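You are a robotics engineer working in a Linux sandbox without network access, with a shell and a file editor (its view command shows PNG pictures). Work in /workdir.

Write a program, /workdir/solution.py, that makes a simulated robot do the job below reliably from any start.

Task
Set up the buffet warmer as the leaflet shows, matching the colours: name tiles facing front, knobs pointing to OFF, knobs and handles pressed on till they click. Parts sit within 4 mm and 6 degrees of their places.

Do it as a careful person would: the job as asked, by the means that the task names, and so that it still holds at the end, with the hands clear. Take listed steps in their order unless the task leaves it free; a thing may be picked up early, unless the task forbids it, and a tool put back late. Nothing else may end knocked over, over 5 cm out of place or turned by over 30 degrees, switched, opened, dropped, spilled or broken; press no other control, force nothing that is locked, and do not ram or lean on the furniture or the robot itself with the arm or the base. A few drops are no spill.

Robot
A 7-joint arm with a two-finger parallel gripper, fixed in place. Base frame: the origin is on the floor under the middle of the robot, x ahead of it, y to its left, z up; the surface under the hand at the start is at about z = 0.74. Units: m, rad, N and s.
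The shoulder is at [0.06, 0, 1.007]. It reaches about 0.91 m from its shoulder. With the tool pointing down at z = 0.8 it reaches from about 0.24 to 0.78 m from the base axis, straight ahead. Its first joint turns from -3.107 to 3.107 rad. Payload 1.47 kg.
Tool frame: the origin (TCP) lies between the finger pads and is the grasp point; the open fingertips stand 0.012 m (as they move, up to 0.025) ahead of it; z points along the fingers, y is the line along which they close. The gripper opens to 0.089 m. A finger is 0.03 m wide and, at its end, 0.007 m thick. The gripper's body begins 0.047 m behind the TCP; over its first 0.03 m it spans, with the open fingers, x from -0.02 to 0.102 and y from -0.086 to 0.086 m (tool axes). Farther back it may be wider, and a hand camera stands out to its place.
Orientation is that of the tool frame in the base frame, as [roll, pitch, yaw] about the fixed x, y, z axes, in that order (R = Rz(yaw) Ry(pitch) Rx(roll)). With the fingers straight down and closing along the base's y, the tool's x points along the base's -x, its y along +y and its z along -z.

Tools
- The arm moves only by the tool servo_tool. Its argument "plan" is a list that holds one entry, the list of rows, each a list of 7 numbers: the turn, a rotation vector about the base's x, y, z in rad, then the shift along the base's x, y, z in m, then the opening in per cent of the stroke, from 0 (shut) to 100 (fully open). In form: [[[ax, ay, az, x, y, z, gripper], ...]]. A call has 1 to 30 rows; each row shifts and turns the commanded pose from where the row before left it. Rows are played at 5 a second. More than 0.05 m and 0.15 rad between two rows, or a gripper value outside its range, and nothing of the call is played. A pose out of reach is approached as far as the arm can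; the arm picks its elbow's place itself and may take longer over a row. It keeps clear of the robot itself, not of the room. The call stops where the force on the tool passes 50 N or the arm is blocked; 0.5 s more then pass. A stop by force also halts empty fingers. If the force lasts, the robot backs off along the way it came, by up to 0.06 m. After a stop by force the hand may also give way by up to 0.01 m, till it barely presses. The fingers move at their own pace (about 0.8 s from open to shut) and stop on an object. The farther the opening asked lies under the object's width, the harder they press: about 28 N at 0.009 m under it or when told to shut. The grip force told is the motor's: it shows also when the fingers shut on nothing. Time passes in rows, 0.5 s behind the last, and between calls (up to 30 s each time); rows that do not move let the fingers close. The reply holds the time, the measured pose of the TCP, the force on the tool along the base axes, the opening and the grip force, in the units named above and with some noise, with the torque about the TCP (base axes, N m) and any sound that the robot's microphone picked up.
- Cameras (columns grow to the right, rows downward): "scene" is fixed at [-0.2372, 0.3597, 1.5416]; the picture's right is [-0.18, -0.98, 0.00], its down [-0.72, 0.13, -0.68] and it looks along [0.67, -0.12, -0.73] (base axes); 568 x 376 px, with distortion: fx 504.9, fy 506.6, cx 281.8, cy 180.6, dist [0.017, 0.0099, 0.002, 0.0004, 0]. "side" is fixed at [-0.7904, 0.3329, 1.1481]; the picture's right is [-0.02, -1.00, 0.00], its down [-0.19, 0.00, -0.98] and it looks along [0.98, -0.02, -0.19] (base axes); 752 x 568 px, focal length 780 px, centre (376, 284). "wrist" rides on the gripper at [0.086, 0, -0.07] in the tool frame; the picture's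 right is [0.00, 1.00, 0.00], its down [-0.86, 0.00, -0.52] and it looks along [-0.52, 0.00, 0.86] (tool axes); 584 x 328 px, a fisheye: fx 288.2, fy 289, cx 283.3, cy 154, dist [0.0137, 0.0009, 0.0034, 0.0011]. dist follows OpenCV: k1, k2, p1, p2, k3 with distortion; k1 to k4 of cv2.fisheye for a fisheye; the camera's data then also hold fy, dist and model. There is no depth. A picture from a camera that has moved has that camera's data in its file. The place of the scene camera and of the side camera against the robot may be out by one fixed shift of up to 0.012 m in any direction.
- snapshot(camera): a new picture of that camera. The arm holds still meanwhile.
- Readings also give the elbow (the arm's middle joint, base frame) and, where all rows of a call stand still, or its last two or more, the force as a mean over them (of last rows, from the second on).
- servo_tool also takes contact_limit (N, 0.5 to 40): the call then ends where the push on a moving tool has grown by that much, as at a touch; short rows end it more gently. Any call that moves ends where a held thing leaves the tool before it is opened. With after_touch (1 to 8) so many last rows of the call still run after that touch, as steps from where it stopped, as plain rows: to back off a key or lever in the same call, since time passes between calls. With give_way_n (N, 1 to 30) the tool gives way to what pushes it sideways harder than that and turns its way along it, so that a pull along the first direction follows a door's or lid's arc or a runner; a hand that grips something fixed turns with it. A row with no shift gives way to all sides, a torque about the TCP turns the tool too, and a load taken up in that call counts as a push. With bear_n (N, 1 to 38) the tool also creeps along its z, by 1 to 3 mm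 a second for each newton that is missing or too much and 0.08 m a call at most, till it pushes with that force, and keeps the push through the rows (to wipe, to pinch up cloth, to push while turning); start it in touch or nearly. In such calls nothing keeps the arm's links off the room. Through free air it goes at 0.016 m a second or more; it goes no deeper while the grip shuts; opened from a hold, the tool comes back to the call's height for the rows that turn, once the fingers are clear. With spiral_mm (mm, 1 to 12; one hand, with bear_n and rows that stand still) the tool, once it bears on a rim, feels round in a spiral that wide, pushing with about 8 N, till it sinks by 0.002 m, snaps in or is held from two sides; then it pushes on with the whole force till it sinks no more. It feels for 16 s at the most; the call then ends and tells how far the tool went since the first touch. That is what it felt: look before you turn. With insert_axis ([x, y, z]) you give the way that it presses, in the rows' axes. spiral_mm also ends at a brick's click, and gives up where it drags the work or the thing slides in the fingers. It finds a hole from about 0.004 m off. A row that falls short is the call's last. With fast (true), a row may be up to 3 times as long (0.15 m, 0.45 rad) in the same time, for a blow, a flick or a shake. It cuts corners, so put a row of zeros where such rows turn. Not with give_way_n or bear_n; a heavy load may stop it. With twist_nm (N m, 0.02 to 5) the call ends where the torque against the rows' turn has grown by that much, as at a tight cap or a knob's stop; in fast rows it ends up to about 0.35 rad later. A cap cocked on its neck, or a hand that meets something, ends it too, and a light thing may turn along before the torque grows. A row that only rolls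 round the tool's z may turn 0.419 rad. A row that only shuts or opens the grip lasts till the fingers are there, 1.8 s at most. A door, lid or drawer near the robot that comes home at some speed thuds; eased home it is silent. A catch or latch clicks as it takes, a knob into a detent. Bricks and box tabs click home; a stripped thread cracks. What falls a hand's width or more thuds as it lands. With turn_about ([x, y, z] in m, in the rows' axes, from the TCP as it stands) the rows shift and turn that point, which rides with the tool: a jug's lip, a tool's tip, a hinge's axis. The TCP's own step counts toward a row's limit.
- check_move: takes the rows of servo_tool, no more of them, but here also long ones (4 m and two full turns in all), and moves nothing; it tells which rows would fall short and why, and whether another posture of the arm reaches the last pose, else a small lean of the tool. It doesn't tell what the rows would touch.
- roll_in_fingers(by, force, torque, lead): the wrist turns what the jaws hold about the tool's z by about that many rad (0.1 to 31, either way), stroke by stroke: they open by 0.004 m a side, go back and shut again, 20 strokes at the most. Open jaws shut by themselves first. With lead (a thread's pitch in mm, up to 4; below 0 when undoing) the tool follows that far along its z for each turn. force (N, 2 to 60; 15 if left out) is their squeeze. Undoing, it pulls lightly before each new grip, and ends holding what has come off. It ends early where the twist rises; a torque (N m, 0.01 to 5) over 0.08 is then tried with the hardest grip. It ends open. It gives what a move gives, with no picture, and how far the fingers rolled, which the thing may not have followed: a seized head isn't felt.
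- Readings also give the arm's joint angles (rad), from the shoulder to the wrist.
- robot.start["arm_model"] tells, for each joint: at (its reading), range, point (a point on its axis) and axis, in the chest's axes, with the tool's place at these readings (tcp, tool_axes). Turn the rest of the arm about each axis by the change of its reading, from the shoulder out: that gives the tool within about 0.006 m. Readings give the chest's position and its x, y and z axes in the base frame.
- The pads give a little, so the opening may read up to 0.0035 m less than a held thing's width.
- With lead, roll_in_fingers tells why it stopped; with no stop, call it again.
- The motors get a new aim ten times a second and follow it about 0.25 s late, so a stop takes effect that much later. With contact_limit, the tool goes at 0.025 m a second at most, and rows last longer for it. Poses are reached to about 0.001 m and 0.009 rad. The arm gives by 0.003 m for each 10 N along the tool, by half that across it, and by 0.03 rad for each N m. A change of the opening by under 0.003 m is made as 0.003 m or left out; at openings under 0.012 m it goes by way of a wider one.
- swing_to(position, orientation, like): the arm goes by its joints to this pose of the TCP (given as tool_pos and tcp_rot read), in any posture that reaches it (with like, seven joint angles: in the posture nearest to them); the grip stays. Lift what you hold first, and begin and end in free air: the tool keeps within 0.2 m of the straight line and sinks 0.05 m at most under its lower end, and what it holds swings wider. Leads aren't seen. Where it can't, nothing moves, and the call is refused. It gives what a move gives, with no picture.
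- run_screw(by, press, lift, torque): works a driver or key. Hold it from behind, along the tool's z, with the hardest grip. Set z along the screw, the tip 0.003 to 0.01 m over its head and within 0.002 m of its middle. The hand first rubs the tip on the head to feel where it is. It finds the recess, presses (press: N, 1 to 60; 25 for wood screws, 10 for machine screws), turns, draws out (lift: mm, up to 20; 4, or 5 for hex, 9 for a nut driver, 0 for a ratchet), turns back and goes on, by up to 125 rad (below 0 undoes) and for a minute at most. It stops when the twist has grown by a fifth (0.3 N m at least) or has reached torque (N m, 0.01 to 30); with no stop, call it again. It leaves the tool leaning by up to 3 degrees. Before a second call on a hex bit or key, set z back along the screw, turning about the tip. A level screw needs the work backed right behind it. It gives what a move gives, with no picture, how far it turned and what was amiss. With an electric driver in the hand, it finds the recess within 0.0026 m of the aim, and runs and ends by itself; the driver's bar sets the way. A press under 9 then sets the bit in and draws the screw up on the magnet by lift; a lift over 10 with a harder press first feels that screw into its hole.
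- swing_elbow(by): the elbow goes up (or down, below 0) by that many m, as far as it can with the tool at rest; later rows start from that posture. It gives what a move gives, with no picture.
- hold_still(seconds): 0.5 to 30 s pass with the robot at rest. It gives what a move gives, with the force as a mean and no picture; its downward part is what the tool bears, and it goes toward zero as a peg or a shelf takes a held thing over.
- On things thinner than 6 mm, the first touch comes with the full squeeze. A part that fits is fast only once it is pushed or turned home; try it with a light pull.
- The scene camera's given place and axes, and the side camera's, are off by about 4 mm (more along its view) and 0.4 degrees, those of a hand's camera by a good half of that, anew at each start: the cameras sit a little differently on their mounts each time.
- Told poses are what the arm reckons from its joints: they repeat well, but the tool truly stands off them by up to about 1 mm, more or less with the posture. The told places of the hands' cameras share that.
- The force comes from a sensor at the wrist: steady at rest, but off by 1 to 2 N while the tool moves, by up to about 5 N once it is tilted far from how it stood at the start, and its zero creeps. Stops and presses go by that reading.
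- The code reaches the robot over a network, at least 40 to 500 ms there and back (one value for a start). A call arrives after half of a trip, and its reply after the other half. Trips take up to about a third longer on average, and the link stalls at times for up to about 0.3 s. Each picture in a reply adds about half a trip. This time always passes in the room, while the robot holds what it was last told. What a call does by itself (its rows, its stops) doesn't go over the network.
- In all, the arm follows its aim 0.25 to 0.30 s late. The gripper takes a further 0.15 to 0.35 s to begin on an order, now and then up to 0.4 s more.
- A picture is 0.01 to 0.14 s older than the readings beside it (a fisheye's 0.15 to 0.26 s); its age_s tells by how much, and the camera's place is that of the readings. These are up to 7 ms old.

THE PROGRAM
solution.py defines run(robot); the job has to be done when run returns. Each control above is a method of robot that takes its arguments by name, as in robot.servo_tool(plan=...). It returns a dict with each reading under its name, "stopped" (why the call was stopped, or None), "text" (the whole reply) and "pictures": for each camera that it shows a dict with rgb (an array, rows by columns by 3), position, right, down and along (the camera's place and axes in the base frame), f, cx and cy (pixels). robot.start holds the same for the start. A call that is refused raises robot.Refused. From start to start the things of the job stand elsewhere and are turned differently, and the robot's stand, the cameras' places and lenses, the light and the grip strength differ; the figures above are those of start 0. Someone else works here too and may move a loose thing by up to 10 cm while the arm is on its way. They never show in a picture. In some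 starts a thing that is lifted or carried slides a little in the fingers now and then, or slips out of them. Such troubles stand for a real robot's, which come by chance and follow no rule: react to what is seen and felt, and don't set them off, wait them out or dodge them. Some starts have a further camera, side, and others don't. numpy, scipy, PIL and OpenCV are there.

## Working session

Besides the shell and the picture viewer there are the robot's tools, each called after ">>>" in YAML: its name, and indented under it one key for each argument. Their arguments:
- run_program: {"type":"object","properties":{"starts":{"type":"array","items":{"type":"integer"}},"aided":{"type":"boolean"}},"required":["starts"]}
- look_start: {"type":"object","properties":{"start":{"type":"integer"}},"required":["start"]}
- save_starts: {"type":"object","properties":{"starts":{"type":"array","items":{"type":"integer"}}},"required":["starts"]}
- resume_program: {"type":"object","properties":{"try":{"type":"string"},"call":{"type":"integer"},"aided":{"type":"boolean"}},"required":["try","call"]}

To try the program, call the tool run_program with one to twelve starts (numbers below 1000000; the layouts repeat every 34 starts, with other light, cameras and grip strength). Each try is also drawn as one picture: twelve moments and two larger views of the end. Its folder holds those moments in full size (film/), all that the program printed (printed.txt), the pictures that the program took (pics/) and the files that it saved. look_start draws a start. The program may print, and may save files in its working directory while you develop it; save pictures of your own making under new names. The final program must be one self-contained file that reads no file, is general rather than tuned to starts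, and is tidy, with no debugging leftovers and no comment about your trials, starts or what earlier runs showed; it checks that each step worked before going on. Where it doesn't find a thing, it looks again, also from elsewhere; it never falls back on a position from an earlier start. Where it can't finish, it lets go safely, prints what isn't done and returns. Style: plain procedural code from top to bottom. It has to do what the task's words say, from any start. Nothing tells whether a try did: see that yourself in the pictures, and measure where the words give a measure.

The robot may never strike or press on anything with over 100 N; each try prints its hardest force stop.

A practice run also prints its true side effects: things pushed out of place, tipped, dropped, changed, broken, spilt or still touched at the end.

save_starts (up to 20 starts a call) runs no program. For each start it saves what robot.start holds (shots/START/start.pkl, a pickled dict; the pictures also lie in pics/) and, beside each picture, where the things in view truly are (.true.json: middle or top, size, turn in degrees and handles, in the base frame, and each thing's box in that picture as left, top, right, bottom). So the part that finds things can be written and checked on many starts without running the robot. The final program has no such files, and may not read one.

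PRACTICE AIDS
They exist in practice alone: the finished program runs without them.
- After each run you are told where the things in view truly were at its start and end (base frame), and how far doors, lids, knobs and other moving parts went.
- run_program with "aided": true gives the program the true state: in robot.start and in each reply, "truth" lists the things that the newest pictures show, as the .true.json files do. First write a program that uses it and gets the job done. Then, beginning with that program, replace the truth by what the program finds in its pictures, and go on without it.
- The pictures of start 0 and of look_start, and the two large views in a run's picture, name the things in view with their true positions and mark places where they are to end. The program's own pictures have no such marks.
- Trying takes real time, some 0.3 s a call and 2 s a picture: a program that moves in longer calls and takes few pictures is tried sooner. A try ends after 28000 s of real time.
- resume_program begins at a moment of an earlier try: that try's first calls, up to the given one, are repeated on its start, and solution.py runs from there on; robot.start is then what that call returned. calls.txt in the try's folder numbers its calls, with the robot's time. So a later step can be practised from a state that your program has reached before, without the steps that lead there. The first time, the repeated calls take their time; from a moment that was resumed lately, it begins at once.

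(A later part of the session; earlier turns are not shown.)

```bash
cd /workdir && cat src/c_cam.py src/d_fit.py
```

```text
# ---------------------------------------------------------------- cameras

def camera_pose(picture):
    """The camera's told pose: x to the picture's right, y down, z along the view."""
    return frame(picture["position"], picture["along"], np.array(picture["right"], float))


def ramp(x, zero, one):
    return np.clip((x - zero) / (one - zero), 0, 1)


def paint_maps(rgb, white):
    """For each of PAINTS, how well each pixel agrees with it (0 to 1). `white` is the colour of the steel top."""
    r, g, b = np.moveaxis(cv2.GaussianBlur(rgb.astype(np.float32), (0, 0), 0.8) / white + 0.03, -1, 0)
    red, blue = np.log(r / g), np.log(b / g)
    grey = ramp(red - blue, 0.4, 0.18) * ramp(abs(red + blue), 0.35, 0.15)
    maps = (ramp(blue, -0.75, -1.15) * ramp(abs(red - 0.22), 0.35, 0.2), ramp(red + blue, 0.27, 0.55) * ramp(red, 0.2, 0.4),
            ramp(red, -0.06, -0.28) * ramp(blue, -0.05, -0.25), grey * ramp(g, 0.42, 0.62),
            np.maximum(grey * ramp(g, 0.85, 0.6), ramp(r + g + b, 0.75, 0.5)), grey,
            ramp(red - blue, 0.18, 0.4) * ramp(abs(red + blue - 0.05), 0.35, 0.2) * ramp(g, 0.9, 0.65))
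    return {paint: values.astype(np.float32) for paint, values in zip(PAINTS, maps)}


def new_view(picture, on_hand):
    """A picture with its camera's data and with what the hand hides in it."""
    view = SimpleNamespace(rgb=picture["rgb"], told=camera_pose(picture), on_hand=on_hand, tool=S.tool,
                           focus=np.array([picture["f"], picture.get("fy", picture["f"])]),
                           centre=np.array([picture["cx"], picture["cy"]]), dist=picture.get("dist", np.zeros(5)),
                           fisheye=picture.get("model") == "fisheye", gap=S.gap)
    return prepared(view)


def prepared(view):
    rgb = view.rgb
    pixels = rgb.reshape(-1, 3)
    rank = np.argsort(pixels[:, 1])
    bright = pixels[rank[int(0.75 * len(rank)):int(0.95 * len(rank))]].mean(0) / 1.22
    view.white = S.white if view.on_hand and S.white is not None else bright
    view.smooth = cv2.GaussianBlur(rgb.astype(np.float32), (0, 0), 0.6) / np.float32(view.white)
    view.paint = paint_maps(rgb, view.white)
    view.fingers = solids([(view.tool, [("box", 1000 * np.array(centre), 1000 * np.array(half))
                                        for centre, half in finger_boxes(view.gap)])])
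    view.lit = np.zeros(rgb.shape[:2], np.uint8)
    view.lit[3:-3, 3:-3] = 1
    if view.fisheye:
        columns, rows = np.meshgrid(np.arange(rgb.shape[1]), np.arange(rgb.shape[0]))
        view.lit[np.hypot(columns - view.centre[0], rows - view.centre[1]) > 1.03 * view.focus[0]] = 0
    view.open = view.lit.copy()
    for T, half in zip(view.fingers.poses, view.fingers.halves):
        corners = project(view, carry(T, box_points((0, 0, 0), half + 0.001, 0.02)))
        cv2.fillConvexPoly(view.open, cv2.convexHull(corners.astype(np.int32)), 0)
    return view


def eye(view):
    """The camera's true pose, as far as it is known."""
    return view.told @ S.mount_error if view.on_hand else view.told


def project(view, points):
    """Pixels (column, row) of points."""
    T, k = eye(view), view.dist
    x, y, z = np.moveaxis((points - T[:3, 3]) @ T[:3, :3], -1, 0)
    if view.fisheye:
        radius = np.hypot(x, y) + 1e-12
        angle = np.arctan2(radius, z)
        scale = angle * np.polyval([k[3], k[2], k[1], k[0], 1], angle ** 2) / radius
        a, b = x * scale, y * scale
    else:
        x, y = x / np.maximum(z, 0.01), y / np.maximum(z, 0.01)
        r2 = np.minimum(x * x + y * y, 4)
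        scale = np.polyval([k[4], k[1], k[0], 1], r2)
        a = x * scale + 2 * k[2] * x * y + k[3] * (r2 + 2 * x * x)
        b = y * scale + 2 * k[3] * x * y + k[2] * (r2 + 2 * y * y)
    return np.stack([a, b], -1) * view.focus + view.centre


def sample(image, pixels):
    """The values of an image at a 2D array of pixels."""
    return cv2.remap(image, pixels.astype(np.float32), None, cv2.INTER_LINEAR)


def snapshot(camera="wrist"):
    return new_view(S.robot.snapshot(camera=camera)["pictures"][camera], camera == "wrist")


def look(target, distance, lean=0.0, roll=0.0):
    """Take a picture of a point from about a distance, looking down and to the back by about `lean`.

    The point shows above the middle of the picture, clear of the fingers.
    """
    goals, costs = [], []
    for more_lean in (0, 0.2, 0.4, 0.6, -0.2):
        for more_roll in (0, -0.3, 0.3, -0.6, 0.6):
            for further in (1, 1.15, 1.35):
                outward = unit((target - S.shoulder) * [1, 1, 0])
                sight = unit(np.tan(lean) * S.back + np.tan(more_lean) * outward - UP)
                camera = frame(target - further * distance * sight, sight, np.cross(S.back, UP))
                goals.append(camera @ spin(roll + more_roll) @ pose(turn=(-0.18, 0, 0)) @ np.linalg.inv(S.mount))
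                costs.append(3 * abs(more_lean) + 2 * abs(more_roll) + 4 * (further - 1))
    q, strains = postures(goals)
    costs, room, hand = strains + costs, obstacles(), hand_and_load()
    for k in np.argsort(costs)[:30]:
        if np.isfinite(costs[k]) and clearance(q[k], room, hand) > 0.035:
            try:
                travel(goals[k], q[k])
                return snapshot()
            except Failed:
                continue
    raise Failed("there is no place to look from")



# ---------------------------------------------------------------- fitting shapes to pictures

def crossed(points, camera, room, grow=0.0, beyond=False):
    """Which sight lines pass through a solid between the camera and their points (or also beyond them)."""
    halves = np.maximum(room.halves + grow, 1e-6)[:, None]
    start = (camera - room.poses[:, None, :3, 3]) @ room.poses[:, :3, :3] / halves
    along = (points - camera) @ room.poses[:, :3, :3] / halves + 1e-12
    first, last = (-np.sign(along) - start) / along, (np.sign(along) - start) / along
    rounded = np.column_stack([room.discs | room.bowls] * 2 + [room.bowls])[:, None]
    a, b = (along * along * rounded).sum(2) + 1e-12, (along * start * rounded).sum(2)
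    square = b * b - a * ((start * start * rounded).sum(2) - 1)
    root = np.sqrt(np.maximum(square, 0))
    first, last = np.maximum(first.max(2), (-b - root) / a), np.minimum(last.min(2), (-b + root) / a)
    return ((first < last) & (last > 0) & (beyond | (first < 1))).any(0)


def edges(shapes, camera, spacing):
    """Points and tangents along the edges and the outlines of solids, seen from a camera in their frame."""
    points, tangents = [], []

    def line(a, b):
        count = max(int(np.linalg.norm(b - a) / spacing), 2)
        points.append(a + np.outer((np.arange(count) + 0.5) / count, b - a))
        tangents.append(np.tile(b - a, (count, 1)))

    def ellipse(middle, a, b):
        count = max(int(np.pi * (np.linalg.norm(a) + np.linalg.norm(b)) / spacing), 16)
        angles = np.arange(count) * 2 * np.pi / count
        points.append(middle + np.outer(np.cos(angles), a) + np.outer(np.sin(angles), b))
        tangents.append(np.outer(np.cos(angles), b) - np.outer(np.sin(angles), a))

    for form, centre, half in shapes:
        centre, (x, y, z) = np.array(centre) / 1000, np.diag(half) / 1000
        levels = (centre + z, centre - z) if half[2] else (centre,)
        if form == "box":
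            for a, b in ((x, y), (y, -x), (-x, -y), (-y, x)):
                for level in levels:
                    line(level + a - b, level + a + b)
                if half[2]:
                    line(centre + a + b - z, centre + a + b + z)
        elif form == "disc":
            for level in levels:
                ellipse(level, x, y)
            to_camera = camera - centre
            opening = np.arccos(min(x[0] / np.hypot(*to_camera[:2]), 1))
            for angle in (heading(to_camera) - opening, heading(to_camera) + opening) if half[2] else ():
                side = centre + x * np.cos(angle) + y * np.sin(angle)
                line(side - z, side + z)
        else:
            sizes = np.array(half) / 1000
            sight = frame((0, 0, 0), (camera - centre) / sizes, np.array([1.0, 0.1, 0.1]))
            ellipse(centre, sight[:3, 0] * sizes, sight[:3, 1] * sizes)
    return np.vstack(points), unit(np.vstack(tangents))


def occluders(thing):
    bodies = [(other.pose, shapes_of(other)) for other in S.things if other is not thing and other.kind not in ("table", "unseen")]
    return solids([(np.eye(4), SHAPES["knob"]), (thing.pose, shapes_of(thing)[len(SHAPES[thing.kind]):]), *bodies])


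def silhouette(thing, view, others):
    """For each paint of a thing, the visible points of its outline (own frame) and their outward directions."""
    camera = eye(view)[:3, 3]
    local = carry(np.linalg.inv(thing.pose), camera)
    body = solids([(thing.pose, SHAPES[thing.kind])])
    for paint, _, rounding, shapes in LOOKS[thing.kind]:
        shapes = [(form, centre, np.subtract(half, rounding)) for form, centre, half in shapes]
        points, tangents = edges(shapes, local, max(4 * np.linalg.norm(local) / view.focus[0], 0.002))
        across, own = unit(np.cross(tangents, points - local)), solids([(np.eye(4), shapes)])
        left, right = (crossed(points + side * across, local, own, beyond=True) for side in (3e-4, -3e-4))
        outward = (across * np.where(left, -1, 1)[:, None])[left != right]
        if not len(outward):
            continue
        points = points[left != right] + outward * rounding / 1000
        placed = carry(thing.pose, points)
        keep = sample(view.lit, project(view, placed)[None])[0] > 0
        keep &= ~(crossed(placed, camera, view.fingers, 0.001) | crossed(placed, camera, body, -0.003)
                  | crossed(placed + 0.003 * unit(camera - placed), camera, others))
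        if keep.any():
            yield thing.colour if paint == "own" else paint, points[keep], outward[keep]


def find_edges(view, paint, points, outward, reach):
    """Search the picture across an outline. Returns where its edge is, its normals, and how sure each point is."""
    pixels = project(view, points)
    tangents = unit(project(view, points + 1e-4 * np.cross(outward, unit(points - eye(view)[:3, 3]))) - pixels)
    normals = tangents[:, ::-1] * [1, -1]
    normals *= np.sign(((project(view, points + 1e-4 * outward) - pixels) * normals).sum(1))[:, None]
    steps = np.arange(-reach - 3, reach + 3.1, 0.5)
    lines = [pixels[:, None] + steps[:, None] * normals[:, None] + aside * tangents[:, None] for aside in (-1.3, 0, 1.3)]
    colour = np.mean([sample(view.smooth, line) for line in lines], 0)
    painted = np.mean([sample(view.paint[paint], line) for line in lines], 0)
    slope = np.linalg.norm(colour[:, 8:-4] - colour[:, 4:-8] + colour[:, 7:-5] - colour[:, 5:-7], axis=2)
    inside = np.maximum(painted[:, :-12], painted[:, 2:-10])
    outside = np.minimum(painted[:, 12:], painted[:, 10:-2])
    steps, rows = steps[6:-6], np.arange(len(points))
    peak = (slope[:, 1:-1] >= slope[:, :-2]) & (slope[:, 1:-1] > slope[:, 2:])
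    merit = (np.minimum(slope, 0.5) ** 0.5 * (0.1 + inside) * (1.25 - outside) * np.exp(-0.5 * (steps / reach) ** 2))
    k = np.argmax(merit[:, 1:-1] * peak, 1) + 1
    before, at, after = slope[rows, k - 1], slope[rows, k], slope[rows, k + 1]
    offset = steps[k] + np.clip(0.25 * (before - after) / np.minimum(before - 2 * at + after, -1e-6), -0.5, 0.5)
    sure = peak[rows, k - 1] * ramp(at, 0.05, 0.15) * inside[rows, k] * (1 - 0.5 * outside[rows, k])
    return pixels + offset[:, None] * normals, normals, sure


def fit(thing, views, spread, reaches=(8, 4, 2), about=None, calibrate=False):
    """Move a thing's pose till its outline lies on the edges in the views.

    `spread` is how far it may be off: shifts along and turns about the axes of the pose `about` (the base axes
    at the thing, if left out). With `calibrate` the hand camera's mounting is corrected as well.
    Returns the share of the outline that the pictures bear out.
    """
    start, mount = thing.pose, S.mount_error
    others, about = occluders(thing), pose(start[:3, 3]) if about is None else about
    spread = np.r_[spread, np.array([0.003, 0.003, 0.006] + [0.006] * 3) * calibrate]
    free, x = np.flatnonzero(spread), np.zeros(12)

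    def apply(x):
        thing.pose = about @ pose(x[:3], x[3:6]) @ np.linalg.inv(about) @ start
        S.mount_error = mount @ pose(x[6:9], x[9:])

    def misses(x):
        apply(x)
        return np.concatenate([((project(view, carry(thing.pose, points)) - pixels) * normals).sum(1)
                               for view, points, pixels, normals, _ in found])

    for reach in reaches:
        found = [(view, points, *find_edges(view, paint, carry(thing.pose, points), outward @ thing.pose[:3, :3].T, reach))
                 for view in views for paint, points, outward in silhouette(thing, view, others)]
        if sum(len(entry[1]) for entry in found) < 12:
            return 0.0
        sure, miss = np.concatenate([entry[4] for entry in found]), misses(x)
        worth = min(25 * len(views) / len(miss), 1)  # neighbouring points err alike
        J = np.column_stack([(misses(x + 1e-5 * np.eye(12)[k]) - miss) / 1e-5 for k in free])
        step, prior = np.zeros(len(free)), 1 / spread[free] ** 2
        for width in np.array([1, 0.5, 0.25, 0.25, 0.25]) * reach:
            weights = worth * sure / (1 + ((miss + J @ step) / width) ** 2) ** 2
            step = -np.linalg.solve(J.T @ (weights[:, None] * J) + np.diag(prior), J.T @ (weights * miss) + prior * x[free])
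        x[free] += step
        miss = misses(x)
    return float(np.mean(sure * np.exp(-0.5 * miss ** 2)))


def borne_out(thing, view):
    """The share of a thing's outline that lies near an edge in a picture."""
    total, count = 0.0, 1e-6
    for paint, points, outward in silhouette(thing, view, occluders(thing)):
        points = carry(thing.pose, points)
        pixels, _, sure = find_edges(view, paint, points, outward @ thing.pose[:3, :3].T, 3)
        total, count = total + (sure * np.exp(-((pixels - project(view, points)) ** 2).sum(1) / 8)).sum(), count + len(points)
    return total / count


def paint_at(paint, points, views):
    """How well some points agree with a paint, in the mean over the views that show them."""
    count, total = 1e-6, 0.0
    for view in views:
        pixels = project(view, points.reshape(1, -1, 3))
        shown = sample(view.open, pixels)
        count, total = count + shown, total + shown * sample(view.paint[paint], pixels)
    return (total / count).reshape(points.shape[:-1])


def colour_of(thing, views):
    points = carry(thing.pose, part_points(thing.kind))
    return max(COLOURS, key=lambda colour: paint_at(colour, points, views).mean())


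def read_pointer(knob, views):
    """Turn a knob's pose so that its y axis follows the red pointer. Returns whether the pointer was seen."""
    x, y = np.meshgrid(*[np.linspace(-0.013, 0.013, 66)] * 2)
    top, radius = carry(knob.pose, np.stack([x, y, 0 * x + 0.0202], -1)), np.hypot(x, y)
    count, redness = 1e-6, 0.0
    for view in views:
        pixels = project(view, top)
        shown = sample(view.open, pixels) * (unit(eye(view)[:3, 3] - top[33, 33]) @ knob.pose[:3, 2]) ** 2
        red, green, blue = np.moveaxis(sample(view.smooth, pixels), -1, 0)
        count, redness = count + shown, redness + shown * (2 * red - green - blue) / (red + green + blue + 0.1)
    redness = np.where(radius < 0.0125, redness / count, 0)
    redness = np.maximum(redness - np.median(redness[radius < 0.0125]), 0)
    spots = np.column_stack([x.ravel(), y.ravel()])
    bearing = redness.ravel() ** 2 @ unit(spots)
    weights = (ramp(redness, 0.2 * redness.max(), 0.5 * redness.max()) * (radius > 0.003)).ravel()
    weights *= (spots @ unit(bearing) > 0) & (abs(spots @ unit(bearing[::-1] * [1, -1])) < 0.0045)
    if redness.max() < 0.08 or not weights.any():
        return False
    middle = np.average(spots, 0, weights)
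    lengthwise = np.linalg.eigh(np.cov(spots.T, aweights=weights, bias=True))[1][:, 1]
    knob.pose = knob.pose @ spin(heading(unit(middle) + lengthwise * np.sign(lengthwise @ middle)) - np.pi / 2)
    return True
```

```bash
cd /workdir && cat src/e_search.py src/f_survey.py src/g_plan.py
```

```text
# ---------------------------------------------------------------- searching

# The ways in which a part may rest on the table, each with the turns that look different.
STANDING, RACKED, ON_SIDE = np.eye(4), pose((0, 0, 0.012)), pose((0, 0.023, 0.0095), (np.pi / 2, 0, 0))
RESTS = {"handle": [(STANDING, (0, 3.1)), (ON_SIDE, (0, 6.2))], "knob": [(STANDING, (0, 0))],
         "crock": [(STANDING, (0, 0))], "lid": [(STANDING, (0, 0))],
         "tile": [(RACKED, (-1.57, 1.5))], "spoon": [(RACKED, (-1.57, 1.5))]}


def new_area(centre, half_sizes, views, cell=0.003):
    """A level rectangle about a pose, cut into cells, with the views in which it is searched."""
    x, y = np.meshgrid(*(np.arange(-half, half, cell) for half in half_sizes))
    return SimpleNamespace(pose=centre, cells=np.stack([x, y, 0 * x], -1), cell=cell, views=views, layers={})


def layer(area, height):
    """For each paint, how far the views agree (-1 to 1) that the area's cells have it at a height."""
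    key = round(height, 3)
    if key not in area.layers:
        points = carry(area.pose, area.cells + height * UP)
        count, total = 0.3, dict.fromkeys(PAINTS, 0.0)
        for view in area.views:
            pixels = project(view, points)
            shown = sample(view.open, pixels).astype(np.float32)
            count = count + shown
            for paint in PAINTS:
                total[paint] = total[paint] + shown * (2 * sample(view.paint[paint], pixels) - 1)
        area.layers[key] = {paint: total[paint] / count for paint in PAINTS}
    return area.layers[key]


def candidates(kind, colour, area, rest, turns):
    """Poses of a thing that rests in the area, turned by an angle within `turns`, with their scores, best first.

    A cut through the thing must show its paint just inside its outline, and not just outside.
    """
    radius = np.linalg.norm(carry(rest, look_points(kind))[:, :2], axis=1).max()
    span = np.arange(-int(radius / area.cell) - 4, int(radius / area.cell) + 5) * area.cell
    x, y = np.meshgrid(span, span)
    angles, scores = np.arange(turns[0], turns[1] + 1e-6, 1.5 * area.cell / radius), []
    for angle in angles:
        parts = []
        for paint, heights, _, shapes in LOOKS[kind]:
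            tall = [(form, centre, (*half[:2], half[2] + 20 * (half[2] < 1))) for form, centre, half in shapes]
            for height in carry(rest, np.outer(heights, UP) / 1000)[:, 2]:
                cut = np.column_stack([x.ravel(), y.ravel(), np.full(x.size, height)])
                depth = distances(cut, solids([(spin(angle) @ rest, tall)])).min(0).reshape(x.shape)
                inside = (depth < 0.4 * area.cell).astype(np.uint8)
                inner = inside - cv2.erode(inside, np.ones((3, 3)))
                outer = cv2.dilate(inside, np.ones((5, 5))) - inside
                kernel = (inner / inner.sum() - outer / outer.sum()) / 2
                parts.append(cv2.filter2D(layer(area, height)[colour if paint == "own" else paint], -1, kernel,
                                          borderType=cv2.BORDER_CONSTANT))
        scores.append(np.mean(parts, 0))
    best, which = np.max(scores, 0), np.argmax(scores, 0)
    for _ in range(40):
        row, column = np.unravel_index(best.argmax(), best.shape)
        yield area.pose @ pose(area.cells[row, column], angles[which[row, column]] * UP) @ rest, best[row, column]
        best[np.linalg.norm(area.cells - area.cells[row, column], axis=2) < 7 * area.cell] = -1


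def look_points(kind):
    return np.vstack([box_points(centre, half, 1000) for *_, shapes in LOOKS[kind] for _, centre, half in shapes]) / 1000


def overlaps(thing):
    """Whether a part would stand in something that is known to be there."""
    others = [(other.pose, SHAPES[other.kind]) for other in S.things if other is not thing and other.kind != "unseen"]
    middles = np.array([centre for _, centre, _ in SHAPES[thing.kind]]) / 1000
    points = carry(thing.pose, np.vstack([part_points(thing.kind), middles]))
    return distances(points, solids(others)).min() < -0.005 or distances(points[-len(middles):], solids(others)).min() < 0


def find_parts(kind, colour, area, count):
    """Look for up to `count` parts of a kind and colour that are not known yet; they are added to the known things."""
    found = []
    for rest, turns in RESTS[kind]:
        tried = 0
        for where, score in candidates(kind, colour, area, rest, turns):
            part = new_thing(kind, where, colour)
            part.racked = rest is RACKED
            if overlaps(part) or (colour and colour_of(part, area.views) != colour):
                continue
            found.append((score + fit(part, area.views, (0.005, 0.005, 0, 0, 0, 0.1 * (turns[1] > 0)), (4, 3, 2)), part))
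            tried += 1
            if tried == count + 3:
                break
    parts = []
    for merit, part in sorted(found, key=lambda entry: -entry[0]):
        part.merit = merit
        if len(parts) < count and merit > (0.4 if kind == "crock" else 0.6) and not overlaps(part):
            if kind == "knob":
                read_pointer(part, area.views)
            parts.append(part)
            S.things.append(part)
    return parts


def find_fixture(kind, area, rest, turns):
    """The warmer, the table or the leaflet where it shows best in an area, and how well it shows."""
    found = []
    for (where, score), _ in zip(candidates(kind, None, area, rest, turns), range(3)):
        thing = new_thing(kind, where)
        found.append((score + fit(thing, area.views, (0.02, 0.02, 0, 0, 0, 0.05), (8, 6, 4, 2)), thing))
    return max(found, key=lambda entry: entry[0])[::-1]


# ---------------------------------------------------------------- getting to know the table

PARTS = ([("crock", colour, 1) for colour in COLOURS] + [("lid", None, 3)]
         + [(kind, colour, 1) for kind in ("spoon", "tile") for colour in COLOURS] + [("handle", None, 2), ("knob", None, 3)])


def locate_warmer(views):
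    """Find the warmer roughly, in the first pictures or else from above."""
    for attempt in range(6):
        area = pose((0.4, 0, S.table)), (0.6, 0.9)
        warmer, merit = max((find_fixture("warmer", new_area(*area, [view], 0.007), np.eye(4), (0, np.pi)) for view in views),
                            key=lambda entry: entry[1])
        if merit > 0.85:
            return warmer
        S.back = spin((0.8, 0, -0.8, 0.4, -0.4, 1.2)[attempt])[:3, 0]
        views = [look(0.4 * S.back + S.table * UP, 0.45, lean=0.3), snapshot("scene")]
    raise Failed("the warmer was not found")


def survey(shift=0.0):
    """Pictures of the whole table from above."""
    spots = [(-0.36, -0.02, 0.15), (-0.1, -0.02, 0.15), (0.2, -0.02, 0.2), (0.48, -0.05, 0.45),
             (0.42, -0.2, 0.1), (0.18, -0.22, 0.3), (0.03, -0.22, -0.25), (-0.12, -0.22, 0.3), (-0.33, -0.2, 0)]
    return [look(carry(S.frame, np.array([x + shift, y, 0])), 0.43, lean) for x, y, lean in spots]


def learn_scene(views):
    """Find the warmer, the table and the leaflet, and calibrate the hand camera. Returns the survey's pictures."""
    unseen = new_thing("unseen", pose((0, 0, S.table + 0.1)))
    S.things = [unseen]
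    S.warmer = warmer = locate_warmer(views)
    S.frame = warmer.pose @ spin(np.pi * (warmer.pose[:2, 1] @ warmer.pose[:2, 3] < 0))
    S.back = S.frame[:3, 1]
    S.table_top = new_thing("table", S.frame @ pose((0, -0.15, 0)))
    S.things += [warmer, S.table_top]
    views = survey()
    fit(warmer, views, (0.02, 0.02, 0, 0, 0, 0.1), (16, 8, 4))
    fit(warmer, views, (0.005, 0.005, 0.003, 0, 0, 0.02), (6, 3, 2), calibrate=True)
    S.table = warmer.pose[2, 3]
    S.frame[2, 3] = S.table
    table, merit = find_fixture("table", new_area(S.frame @ pose((0.2, -0.1, 0)), (0.85, 0.42), views, 0.006), np.eye(4), (-0.25, 0.25))
    S.table_top.pose = table.pose
    S.back = table.pose[:3, 1]
    S.leaflet, merit = find_fixture("leaflet", new_area(table.pose @ pose((0, -0.04, 0)), (0.65, 0.19), views, 0.006),
                                    pose(turn=(-0.52, 0, 0)), (-0.2, 0.2))
    S.things.append(S.leaflet)
    unseen.pose = pose((0, 0, S.table))
    views += [look(warmer.pose[:3, 3] + 0.076 * UP, 0.3, 0.25, roll) for roll in (1.3, -1.3)]
    if fit(warmer, views, (0.005, 0.005, 0.003, 0, 0, 0.02), (4, 2, 2), calibrate=True) < 0.5:
        raise Failed("the warmer does not show clearly")
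    S.table = S.frame[2, 3] = S.table_top.pose[2, 3] = warmer.pose[2, 3]
    panel = np.array([(x, y, 0.032) for x in np.linspace(-0.2, 0.2, 21) for y in (-0.11, -0.12)])
    warmer.pose = max((warmer.pose, warmer.pose @ spin(np.pi)), key=lambda T: paint_at("dark", carry(T, panel), views).mean())
    return views


def find_missing(area):
    """Search an area for all parts that are not known. Returns whether all are known now."""
    complete = True
    for kind, colour, count in PARTS:
        count -= len(parts_of(kind, colour))
        if count and len(find_parts(kind, colour, area, count)) < count:
            complete = False
    return complete


def learn_parts(views):
    """Find all loose parts; where some are missing, look again from elsewhere."""
    for shift in (0.09, -0.07, None):
        if find_missing(new_area(S.table_top.pose, (0.63, 0.25), views)):
            S.things = [thing for thing in S.things if thing.kind != "unseen"]
            break
        if shift is not None:
            views = survey(shift)


def search_again():
    """Look for a lost part: around where it last was, then all over the table."""
    spot, S.lost_at = np.r_[S.lost_at[:2], S.table], None
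    S.things.append(new_thing("unseen", pose((0, 0, S.table))))
    views = [look(spot + aside * S.frame[:3, 0], 0.33, lean) for aside, lean in ((0, 0.1), (-0.07, 0.4), (0.07, -0.2))]
    find_missing(new_area(frame(spot, UP, S.table_top.pose[:3, 0]), (0.2, 0.2), views))
    complete = all(len(parts_of(kind, colour)) == count for kind, colour, count in PARTS)
    learn_parts(views if complete else survey())


def parts_of(kind, colour):
    return [thing for thing in S.things if (thing.kind, thing.colour) == (kind, colour)]


def begin(robot):
    S.robot, S.opening, S.held, S.table, S.white, S.mount_error = robot, 100, None, TABLE_HEIGHT, None, np.eye(4)
    S.lost_at = None
    note(robot.start)
    load_arm(robot.start)
    pictures = robot.start["pictures"]
    S.mount = np.linalg.inv(S.tool) @ camera_pose(pictures["wrist"])
    views = [new_view(pictures["wrist"], True), new_view(pictures["scene"], False)]
    S.white = views[0].white
    return views


# ---------------------------------------------------------------- choosing a grip

def grip(point, closing, tilts, depth, width, lean=0, cost=0):
    """A way to hold a part: at a point of it, closing along some headings, with the hand tilted by some angles.

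    The fingertips reach `depth` beyond the point; `lean` is the slope of the gripped wall. Sizes in mm and degrees.
    """
    poses = [pose(np.array(point) / 1000, (0, np.radians(lean), 0)) @ spin(np.radians(way - 90))
             @ pose(turn=(0, np.pi + tilt, 0)) @ pose((0, 0, depth / 1000 - 0.012 * abs(np.sin(tilt)) - fingertip(width / 1000)))
             for way in closing for tilt in np.radians(tilts)]
    return [SimpleNamespace(tool=tool, width=width / 1000, cost=cost + 1.6 * (1 + tool[2, 2])) for tool in poses]


AROUND = range(0, 360, 15)
GRIPS = {
    "handle": grip((0, 0, 40.5), (90, 270), range(-50, 51, 10), 14, 17),
    "knob": grip((0, 0, 13), AROUND, range(-30, 31, 10), 7, 30),
    "crock": grip((43.4, 0, 66), (0, 180), range(-45, 46, 15), 10, 7, lean=4),
    "lid": grip((0, 0, 39), (0,), range(-50, 51, 10), 11, 29),
    "tile": [hold for x in (0, -10, 10) for hold in grip((x, 0, 37), (90, 270), range(-40, 41, 10), 7, 6, cost=abs(x) / 25)]
            + grip((0, 0, 34), (0, 180), range(-50, 51, 10), 12, 44, cost=1.5),
    "spoon": grip((0, 0, 104), (0, 180), range(-60, 61, 10), 12, 34),
}
# A handle on its side is taken by a leg, with one finger under its bar.
LEG_GRIPS = [hold for x in (-36, 36) for hold in grip((x, 0, 10.6), (0, 180), (-65, 65), 12, 18)]
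# The turns that leave a part the same, and how far it is lifted to come free of its seat.
SAME = {"handle": (0, 180), "knob": (0,), "crock": AROUND, "lid": AROUND, "tile": (0,), "spoon": (0,)}
LIFTS = {"handle": 0.022, "knob": 0.024, "crock": 0.062, "lid": 0.026, "tile": 0.026, "spoon": 0.05}
BACK_OFF = pose((0, 0, -0.07))
PLAY_TO_TAKE, PLAY_TO_LET_GO, HOVER = 0.012, 0.007, 0.015


def same_poses(kind, where):
    return [where @ spin(turn) for turn in np.radians(SAME[kind])]


def station(goal, q, lift, room, hand):
    """A tool pose with the postures back along the fingers and above it, or None if a way to them is not clear."""
    ways = follow(q, goal @ BACK_OFF), follow(q, shifted(goal, lift * UP))
    if any(way is None or clearance(way, room, hand, trust=2.5) < 0.001 for way in ways):
        return None
    return SimpleNamespace(tool=goal, back=ways[0][-1], above=ways[1][-1])


def plan_stops(part, grips, stops):
    """The grip that serves best at all stops, and a station for each; None if there is no such grip.

    A stop is a choice of poses for the part, the play that the fingers need, and a height that must be free above.
    The cost comes from the arm's strain and from the room around the hand.
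    """
    room, weighed = obstacles(part), set()
    goals = [np.array([[T @ hold.tool for T in places] for hold in grips]) for places, _, _ in stops]
    q, costs = zip(*((q.reshape(len(grips), -1, 7), costs.reshape(len(grips), -1))
                     for q, costs in (postures(each.reshape(-1, 4, 4)) for each in goals)))
    while True:
        total = sum(each.min(1) for each in costs) + [hold.cost for hold in grips]
        best = total.argmin()
        if not np.isfinite(total[best]):
            return None
        picks = [(n, best, each[best].argmin()) for n, each in enumerate(costs)]
        hands = [hand_points(grips[best].width + play) for _, play, _ in stops]
        if not weighed.issuperset(picks):
            for n, _, k in set(picks) - weighed:
                free = clearance(q[n][best, k], room, hands[n], trust=2.5)
                costs[n][best, k] += 4 * ramp(free, 0.016, 0) ** 2 if free > 0.001 else np.inf
            weighed.update(picks)
            continue
        stations = [station(goals[n][best, k], q[n][best, k], stops[n][2], room, hands[n]) for n, _, k in picks]
        if all(stations):
            return SimpleNamespace(part=part, grip=grips[best], stations=stations, cost=total[best])
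        for n, _, k in picks:
            costs[n][best, k] += 0 if stations[n] else np.inf


def plan_move(part, targets, grips):
    """How best to take a part and to set it down at one of the targets, or None."""
    lift = LIFTS[part.kind]
    return plan_stops(part, grips, [(same_poses(part.kind, part.pose), PLAY_TO_TAKE, lift),
                                    (targets, PLAY_TO_LET_GO, lift + HOVER)])
```

```bash
cd /workdir && cat src/h_work.py dev/hooks.py
```

```text
# ---------------------------------------------------------------- taking and setting down

STILL = [np.zeros(6)] * 6
DOWN = [0, 0, -1]
# Where to feel for a seat that the part does not enter at once, in steps of its clearance.
TAPS = [(0, 0)] + [(radius * np.cos(angle), radius * np.sin(angle))
                   for radius, count in ((1, 6), (1.9, 12)) for angle in np.arange(count) * 2 * np.pi * (count // 2 - 1) / count]
CLEARANCES = {"handle": 0.0015, "knob": 0.0013, "crock": 0.003, "lid": 0.0025, "tile": 0.002, "spoon": 0.002}


def settle(goal):
    """Take out what is left of the way to a pose after a move."""
    for _ in range(2):
        step, turn = difference(S.tool, goal)
        if np.linalg.norm(step) > 0.0004 or np.linalg.norm(turn) > 0.004:
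            arrived(glide(goal, pace=0.015, rest=1))


def measure(part, views):
    """Refit a part that rests on the table. Returns how well the pictures bear it out."""
    turns = 0.1 * (part.kind in ("handle", "tile", "spoon"))
    support = fit(part, views, (0.005, 0.005, 0.0003, 0, 0, turns), (12, 6, 3, 2))
    if part.kind == "knob":
        read_pointer(part, views)
    return support


def measure_in_hand(view):
    """Find out how the held part lies between the fingers now: it may have slid toward their tips, and turned a little."""
    part, about = S.held, S.tool @ pose((0, 0, fingertip(S.gap) - 0.01))
    poses, supports = [S.tool @ pose((0, 0, slide)) @ S.in_hand for slide in np.arange(-0.004, 0.023, 0.0015)], []
    for part.pose in poses:
        supports.append(borne_out(part, view))
    found = []
    for k in np.argsort(supports)[::-1][:4]:
        part.pose = poses[k]
        support = fit(part, [view], (0.0005, 0, 0.002, 0, 0.012, 0), (6, 3, 2), about)
        found.append((support - 0.002 * abs(k - 3), part.pose))
    support, part.pose = max(found, key=lambda entry: entry[0])
    S.in_hand = np.linalg.inv(S.tool) @ part.pose
    return support


def take(plan):
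    """Look at a part from close by, grip it and lift it."""
    part, station, planned = plan.part, plan.stations[0], plan.part.pose
    hold = np.linalg.inv(planned) @ station.tool
    set_gap(plan.grip.width + PLAY_TO_TAKE)
    travel(station.tool @ BACK_OFF, station.back)
    for back in (BACK_OFF, pose((0, 0, -0.035))):
        settle(part.pose @ hold @ back)
        if measure(part, [snapshot()]) < 0.25:
            part.pose = planned
            lose(part, "it is not where it was")
        step, turn = difference(planned, part.pose)
        if np.linalg.norm(step) > 0.008 or np.linalg.norm(turn) > 0.2:
            raise Failed("it has moved")
    settle(part.pose @ hold @ back)
    arrived(glide(part.pose @ hold, contact_limit=6))
    settle(part.pose @ hold)
    set_gap(0)
    S.held, S.grip, S.in_hand, S.taken_from = part, plan.grip, np.linalg.inv(hold), part.pose
    if part.racked and not any(np.allclose(rack.pose, part.pose, atol=0.02) for rack in parts_of(part.kind + " rack", None)):
        S.things.append(new_thing(part.kind + " rack", part.pose))
    part.racked = False
    measure_in_hand(snapshot())
    arrived(glide(shifted(S.tool, LIFTS[part.kind] * UP), pace=0.01, rest=1))


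def carry_over(targets):
    """Carry the held part to above one of some poses. Returns that pose."""
    lift = LIFTS[S.held.kind] + HOVER
    hold = SimpleNamespace(tool=np.linalg.inv(S.in_hand), width=S.grip.width, cost=0)
    plan = plan_stops(S.held, [hold], [(targets, PLAY_TO_LET_GO, lift)])
    if plan is None:
        raise Failed("the hand has no room at its place")
    travel(shifted(plan.stations[0].tool, lift * UP), plan.stations[0].above)
    return plan.stations[0].tool @ S.in_hand


def as_seen(seat, view):
    """Where a seat on the warmer is by a picture from close by."""
    known = S.warmer.pose
    support = fit(S.warmer, [view], (0.002, 0.002, 0.001, 0, 0, 0.003), (6, 3, 2))
    seen, S.warmer.pose = S.warmer.pose, known
    return seen @ np.linalg.inv(known) @ seat


def touch_down(goal):
    """Lower the held part till it touches. Returns how far it then is above the goal pose."""
    glide(shifted(goal @ np.linalg.inv(S.in_hand), -0.012 * UP), pace=0.002, contact_limit=3)
    check_grip()
    return S.held.pose[2, 3] - goal[2, 3]


def lower_into(seat):
    """Lower the held part into a seat, feeling around for it where it lands on the rim."""
    kind = S.held.kind
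    height = LIFTS[kind] - 0.006
    for x, y in TAPS:
        aim = shifted(seat, S.warmer.pose[:3, :3] @ [x, y, 0] * CLEARANCES[kind])
        if (x, y) != (0, 0):
            arrived(glide(shifted(S.tool, 0.003 * UP)))
        settle(shifted(aim, height * UP) @ np.linalg.inv(S.in_hand))
        above = touch_down(aim)
        if above < 0.004:
            return
        height = above + 0.003
    raise Failed("it does not go into its seat")


def press_home(forces):
    """Press down ever harder till there is a click. Returns whether there was one."""
    clicked = any("snap" in play(STILL, bear_n=force, insert_axis=DOWN)["text"] for force in forces)
    play(STILL, bear_n=2, insert_axis=DOWN)
    return clicked


def let_go():
    """Open the fingers and draw them back."""
    part, S.held = S.held, None
    part.pose = S.tool @ S.in_hand
    set_gap(S.grip.width + PLAY_TO_LET_GO)
    arrived(glide(S.tool @ BACK_OFF, pace=0.015, rest=1))


def put(place):
    """Set the held part into its place on the warmer and check that it sits there."""
    part = S.held
    seat = carry_over(same_poses(part.kind, S.warmer.pose @ place))
    view = snapshot()
    measure_in_hand(view)
    seat = as_seen(seat, view)
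    lower_into(seat)
    if part.kind in ("handle", "knob"):
        press_home((8, 12, 16, 20, 25, 30, 36))
    let_go()
    part.pose = seat
    fit(part, [snapshot()], (0.003, 0.003, 0.003, 0.02, 0.02, 0.05 * (part.kind in ("handle", "tile", "spoon"))), (8, 4, 2))
    part.pose, part.place = seat, place


def free_spots(part, count):
    """Poses of a part standing on free spots of the table, near to where it is."""
    x, y = np.meshgrid(np.arange(-0.55, 0.56, 0.025), np.arange(-0.175, 0.18, 0.025))
    spots = carry(S.table_top.pose, np.column_stack([x.ravel(), y.ravel(), np.full(x.size, 0.02)]))
    others = [(thing.pose, shapes_of(thing)) for thing in S.things if thing is not part and thing.kind not in ("table", "unseen")]
    free = distances(spots, solids(others)).min(0) - np.linalg.norm(part_points(part.kind)[:, :2], axis=1).max()
    costs = np.where(free > 0.012, np.linalg.norm(spots - part.pose[:3, 3], axis=1) - 6 * np.minimum(free, 0.05), np.inf)
    chosen = []
    while len(chosen) < count and np.isfinite(costs.min()):
        chosen.append(spots[costs.argmin()])
        costs[np.linalg.norm(spots - chosen[-1], axis=1) < 0.055] = np.inf
    return [pose(spot - 0.02 * UP, np.radians(turn) * UP) for spot in chosen for turn in range(0, 360, 30)]


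def stand_up(part):
    """Stand a handle that lies on its side on its legs."""
    targets = [shifted(T, 0.006 * UP) for T in free_spots(part, 10)]
    plan = plan_stops(part, LEG_GRIPS, [([part.pose], PLAY_TO_TAKE, 0.04), (targets, PLAY_TO_LET_GO, 0.04)])
    if plan is None:
        raise Failed("it cannot be stood up")
    take(plan)
    spot = carry_over(targets)
    settle(shifted(spot, 0.008 * UP) @ np.linalg.inv(S.in_hand))
    touch_down(shifted(spot, 0.01 * UP))
    let_go()
    part.pose = shifted(spot, -0.006 * UP)


# ---------------------------------------------------------------- the job

SEATS = {"knob": (30, -95, 32), "crock": (0, 0, 25), "lid": (0, 0, 95.5), "tile": (-27, -95, 32), "spoon": (0, 74, 44)}


def steps(order):
    jobs = [("handle", None, pose((x, 0, 0.076), (0, 0, np.pi / 2))) for x in (-0.2, 0.2)]
    for kind, seat in SEATS.items():
        jobs += [(kind, colour if kind in ("crock", "tile", "spoon") else None, pose(np.add(seat, (x, 0, 0)) / 1000))
                 for x, colour in zip(WELLS, order)]
    return jobs


def fetch(kind, colour, place):
    """Pick up a part for a place."""
    loose = [part for part in parts_of(kind, colour) if part.place is None]
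    if not loose:
        raise Failed("it was not found")
    if all(part.pose[2, 2] < 0.9 for part in loose):
        stand_up(loose[0])
    targets = same_poses(kind, S.warmer.pose @ place)
    plans = [plan for plan in (plan_move(part, targets, GRIPS[kind]) for part in loose if part.pose[2, 2] > 0.9) if plan]
    if not plans:
        raise Failed("no grip reaches both it and its place")
    take(min(plans, key=lambda plan: plan.cost))


def do_step(kind, colour, place):
    """Bring a part to its place, starting over after a mishap. Returns whether it is there."""
    for _ in range(3):
        try:
            if S.lost_at is not None:
                search_again()
            if S.held is None:
                fetch(kind, colour, place)
            put(place)
            return True
        except Failed as why:
            print(f"{colour or 'a'} {kind}: {why}")
    if S.held is not None:
        let_go()
    return False


def run(robot):
    learn_parts(learn_scene(begin(robot)))
    for job in steps(COLOURS):
        do_step(*job)


import pickle,re,os
np.set_printoptions(precision=1,suppress=True,linewidth=190)
_LOG=open('log.txt','w',buffering=1); _N=[0]; _V=[]
def log(*a): print(*a,file=_LOG)
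_print=print
def print(*a,**k):
    if 'file' not in k: _print(*a,file=_LOG)
    _print(*a,**k)
def rel(T,F=None):
    X=np.linalg.inv(S.warmer.pose if F is None else F)@T
    return '%s r%s'%(X[:3,3]*1e3,np.degrees(Rotation.from_matrix(X[:3,:3]).as_rotvec()))
_play=play
def play(rows,**o):
    a=S.tool; r=_play(rows,**o); _N[0]+=1
    if o and o.get('contact_limit') not in (3,6) and o.get('bear_n') not in(2,8,12) or r['stopped'] and o.get('contact_limit')!=3 or 'heard' in r['text'] or len(rows)==2 and S.opening==0 and not np.any(rows):
        extra=[l for l in r['text'].split('\n') if not re.match(r'(time_s|tool_pos|tcp_rot|force:|moment|finger_gap|grip_force|joint angles|elbow|chest|joints allow|mean force|stopped in|truth)',l)]
        log('    t%.0f play'%r['time_s'],o,'asked',np.sum(rows,0)[3:]*1e3,'went',(S.tool[:3,3]-a[:3,3])*1e3,'F',S.force,'gap %.1f'%(S.gap*1e3),'|',(r['stopped'] or '')[:60],' '.join(extra)[:260])
    return r
_fit=fit
def fit(thing,views,*a,**k):
    P=thing.pose; s=_fit(thing,views,*a,**k)
    if len(views)<3 and getattr(S,'leaflet',None) is not None:
        F=S.tool if thing is S.held else S.warmer.pose; d,t=difference(P,thing.pose)
        log('    v%d fit %s %.2f'%(len(_V)-1,thing.kind,s),'d',d@F[:3,:3]*1e3,'t',np.degrees(t@F[:3,:3]),'in hand' if thing is S.held else rel(thing.pose))
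        if _V: _V[-1].fits.append((thing.kind,thing.colour,P,thing.pose))
    return s
_snapshot=snapshot
def snapshot(camera='wrist'):
    v=_snapshot(camera)
    c=SimpleNamespace(**{k:x for k,x in vars(v).items() if k not in('smooth','paint','lit','open','fingers')})
    c.things=[SimpleNamespace(**vars(t),is_held=t is S.held) for t in S.things]; c.mount_error=S.mount_error; c.fits=[]; c.held=None if S.held is None else (S.held.kind,S.in_hand); _V.append(c)
    return v
def save_views(): pickle.dump((_V,S.mount),open('views.pkl','wb'))
_swing=swing
def swing(goal,q):
    a=S.joints; r=_swing(goal,q)
    if not r: log('    swing refused',a,q)
    elif abs(S.joints-q).max()>.3: log('    swing ended in',S.joints,'wanted',q)
    return r
_note=note; _TRUE={}
def note(r):
    S.reply=r; _note(r)
    for t in r.get('truth') or []:
        L=_TRUE.setdefault(t['name'],[]); c=np.array(t['centre'])
        if np.linalg.norm(c-S.tool[:3,3])<.11 and S.gap<.05 and S.opening==0: continue
        if not any(np.linalg.norm(c-x)<.004 for x in L):
            if r['time_s']>70 or L and not any(k in t['name'] for k in('knob','lid')): log('    t%.0f NEWPOS'%r['time_s'],t['name'],c*1e3,'tilt',t['tilt'],'yaw',t['yaw'],'tool',S.tool[:3,3]*1e3,'was',[x*1e3 for x in L[-3:] if np.linalg.norm(c-x)<.15])
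            L.append(c)
    return r
def true_of(part,r=None):
    T=(r or S.reply).get('truth') or []
    T=[t for t in T if part.kind==t['name'].split()[-1] and (part.colour is None or part.colour in t['name'])]
    if not T: return None
    mid=carry(part.pose,np.array([0,-.0225*(part.kind=='warmer'),dict(knob=10,crock=38,lid=23.5,tile=22,spoon=64,warmer=43)[part.kind]/1e3]))
    t=min(T,key=lambda t:np.linalg.norm(t['centre']-mid))
    return t,np.array(t['centre'])-mid,(t['yaw']-np.degrees(heading(part.pose[:,0]))+180)%360-180
def versus(part,tag,F):
    x=true_of(part)
    if x: log('      TRUE %s-est'%tag,x[1]@F[:3,:3]*1e3,'yaw %.1f tilt'%x[2],x[0]['tilt'])
_mih=measure_in_hand
def measure_in_hand(view):
    r=_mih(view); play([np.zeros(6)]) if 'truth' in S.reply else 0; versus(S.held,'in hand',S.tool); return r
_take=take
def take(plan):
    p=plan.part; log('t%.0f TAKE'%S.reply['time_s'],p.kind,p.colour,'cost %.1f'%plan.cost,'w%.0f'%(plan.grip.width*1e3),'grip z',plan.grip.tool[:3,2],'x',plan.grip.tool[:3,0],'at',rel(p.pose),plan.stations[0].back); _take(plan)
_put=put
def put(place):
    p=S.held; _put(place); play([np.zeros(6)]) if 'truth' in S.reply else 0; versus(p,'placed',S.warmer.pose)
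_td=touch_down
def touch_down(goal):
    r=_td(goal); log('      above %.1f'%(r*1e3)); return r
_lp=learn_parts
def learn_parts(views):
    _lp(views); log('t%.0f known'%S.reply['time_s'],' '.join('%s:%.2f'%(t.kind,getattr(t,'merit',0)) for t in S.things),'table %.4f'%S.table,'mount',rel(S.mount_error,np.eye(4)))
_run=run
def run(robot):
    try: _run(robot)
    finally: save_views()
```

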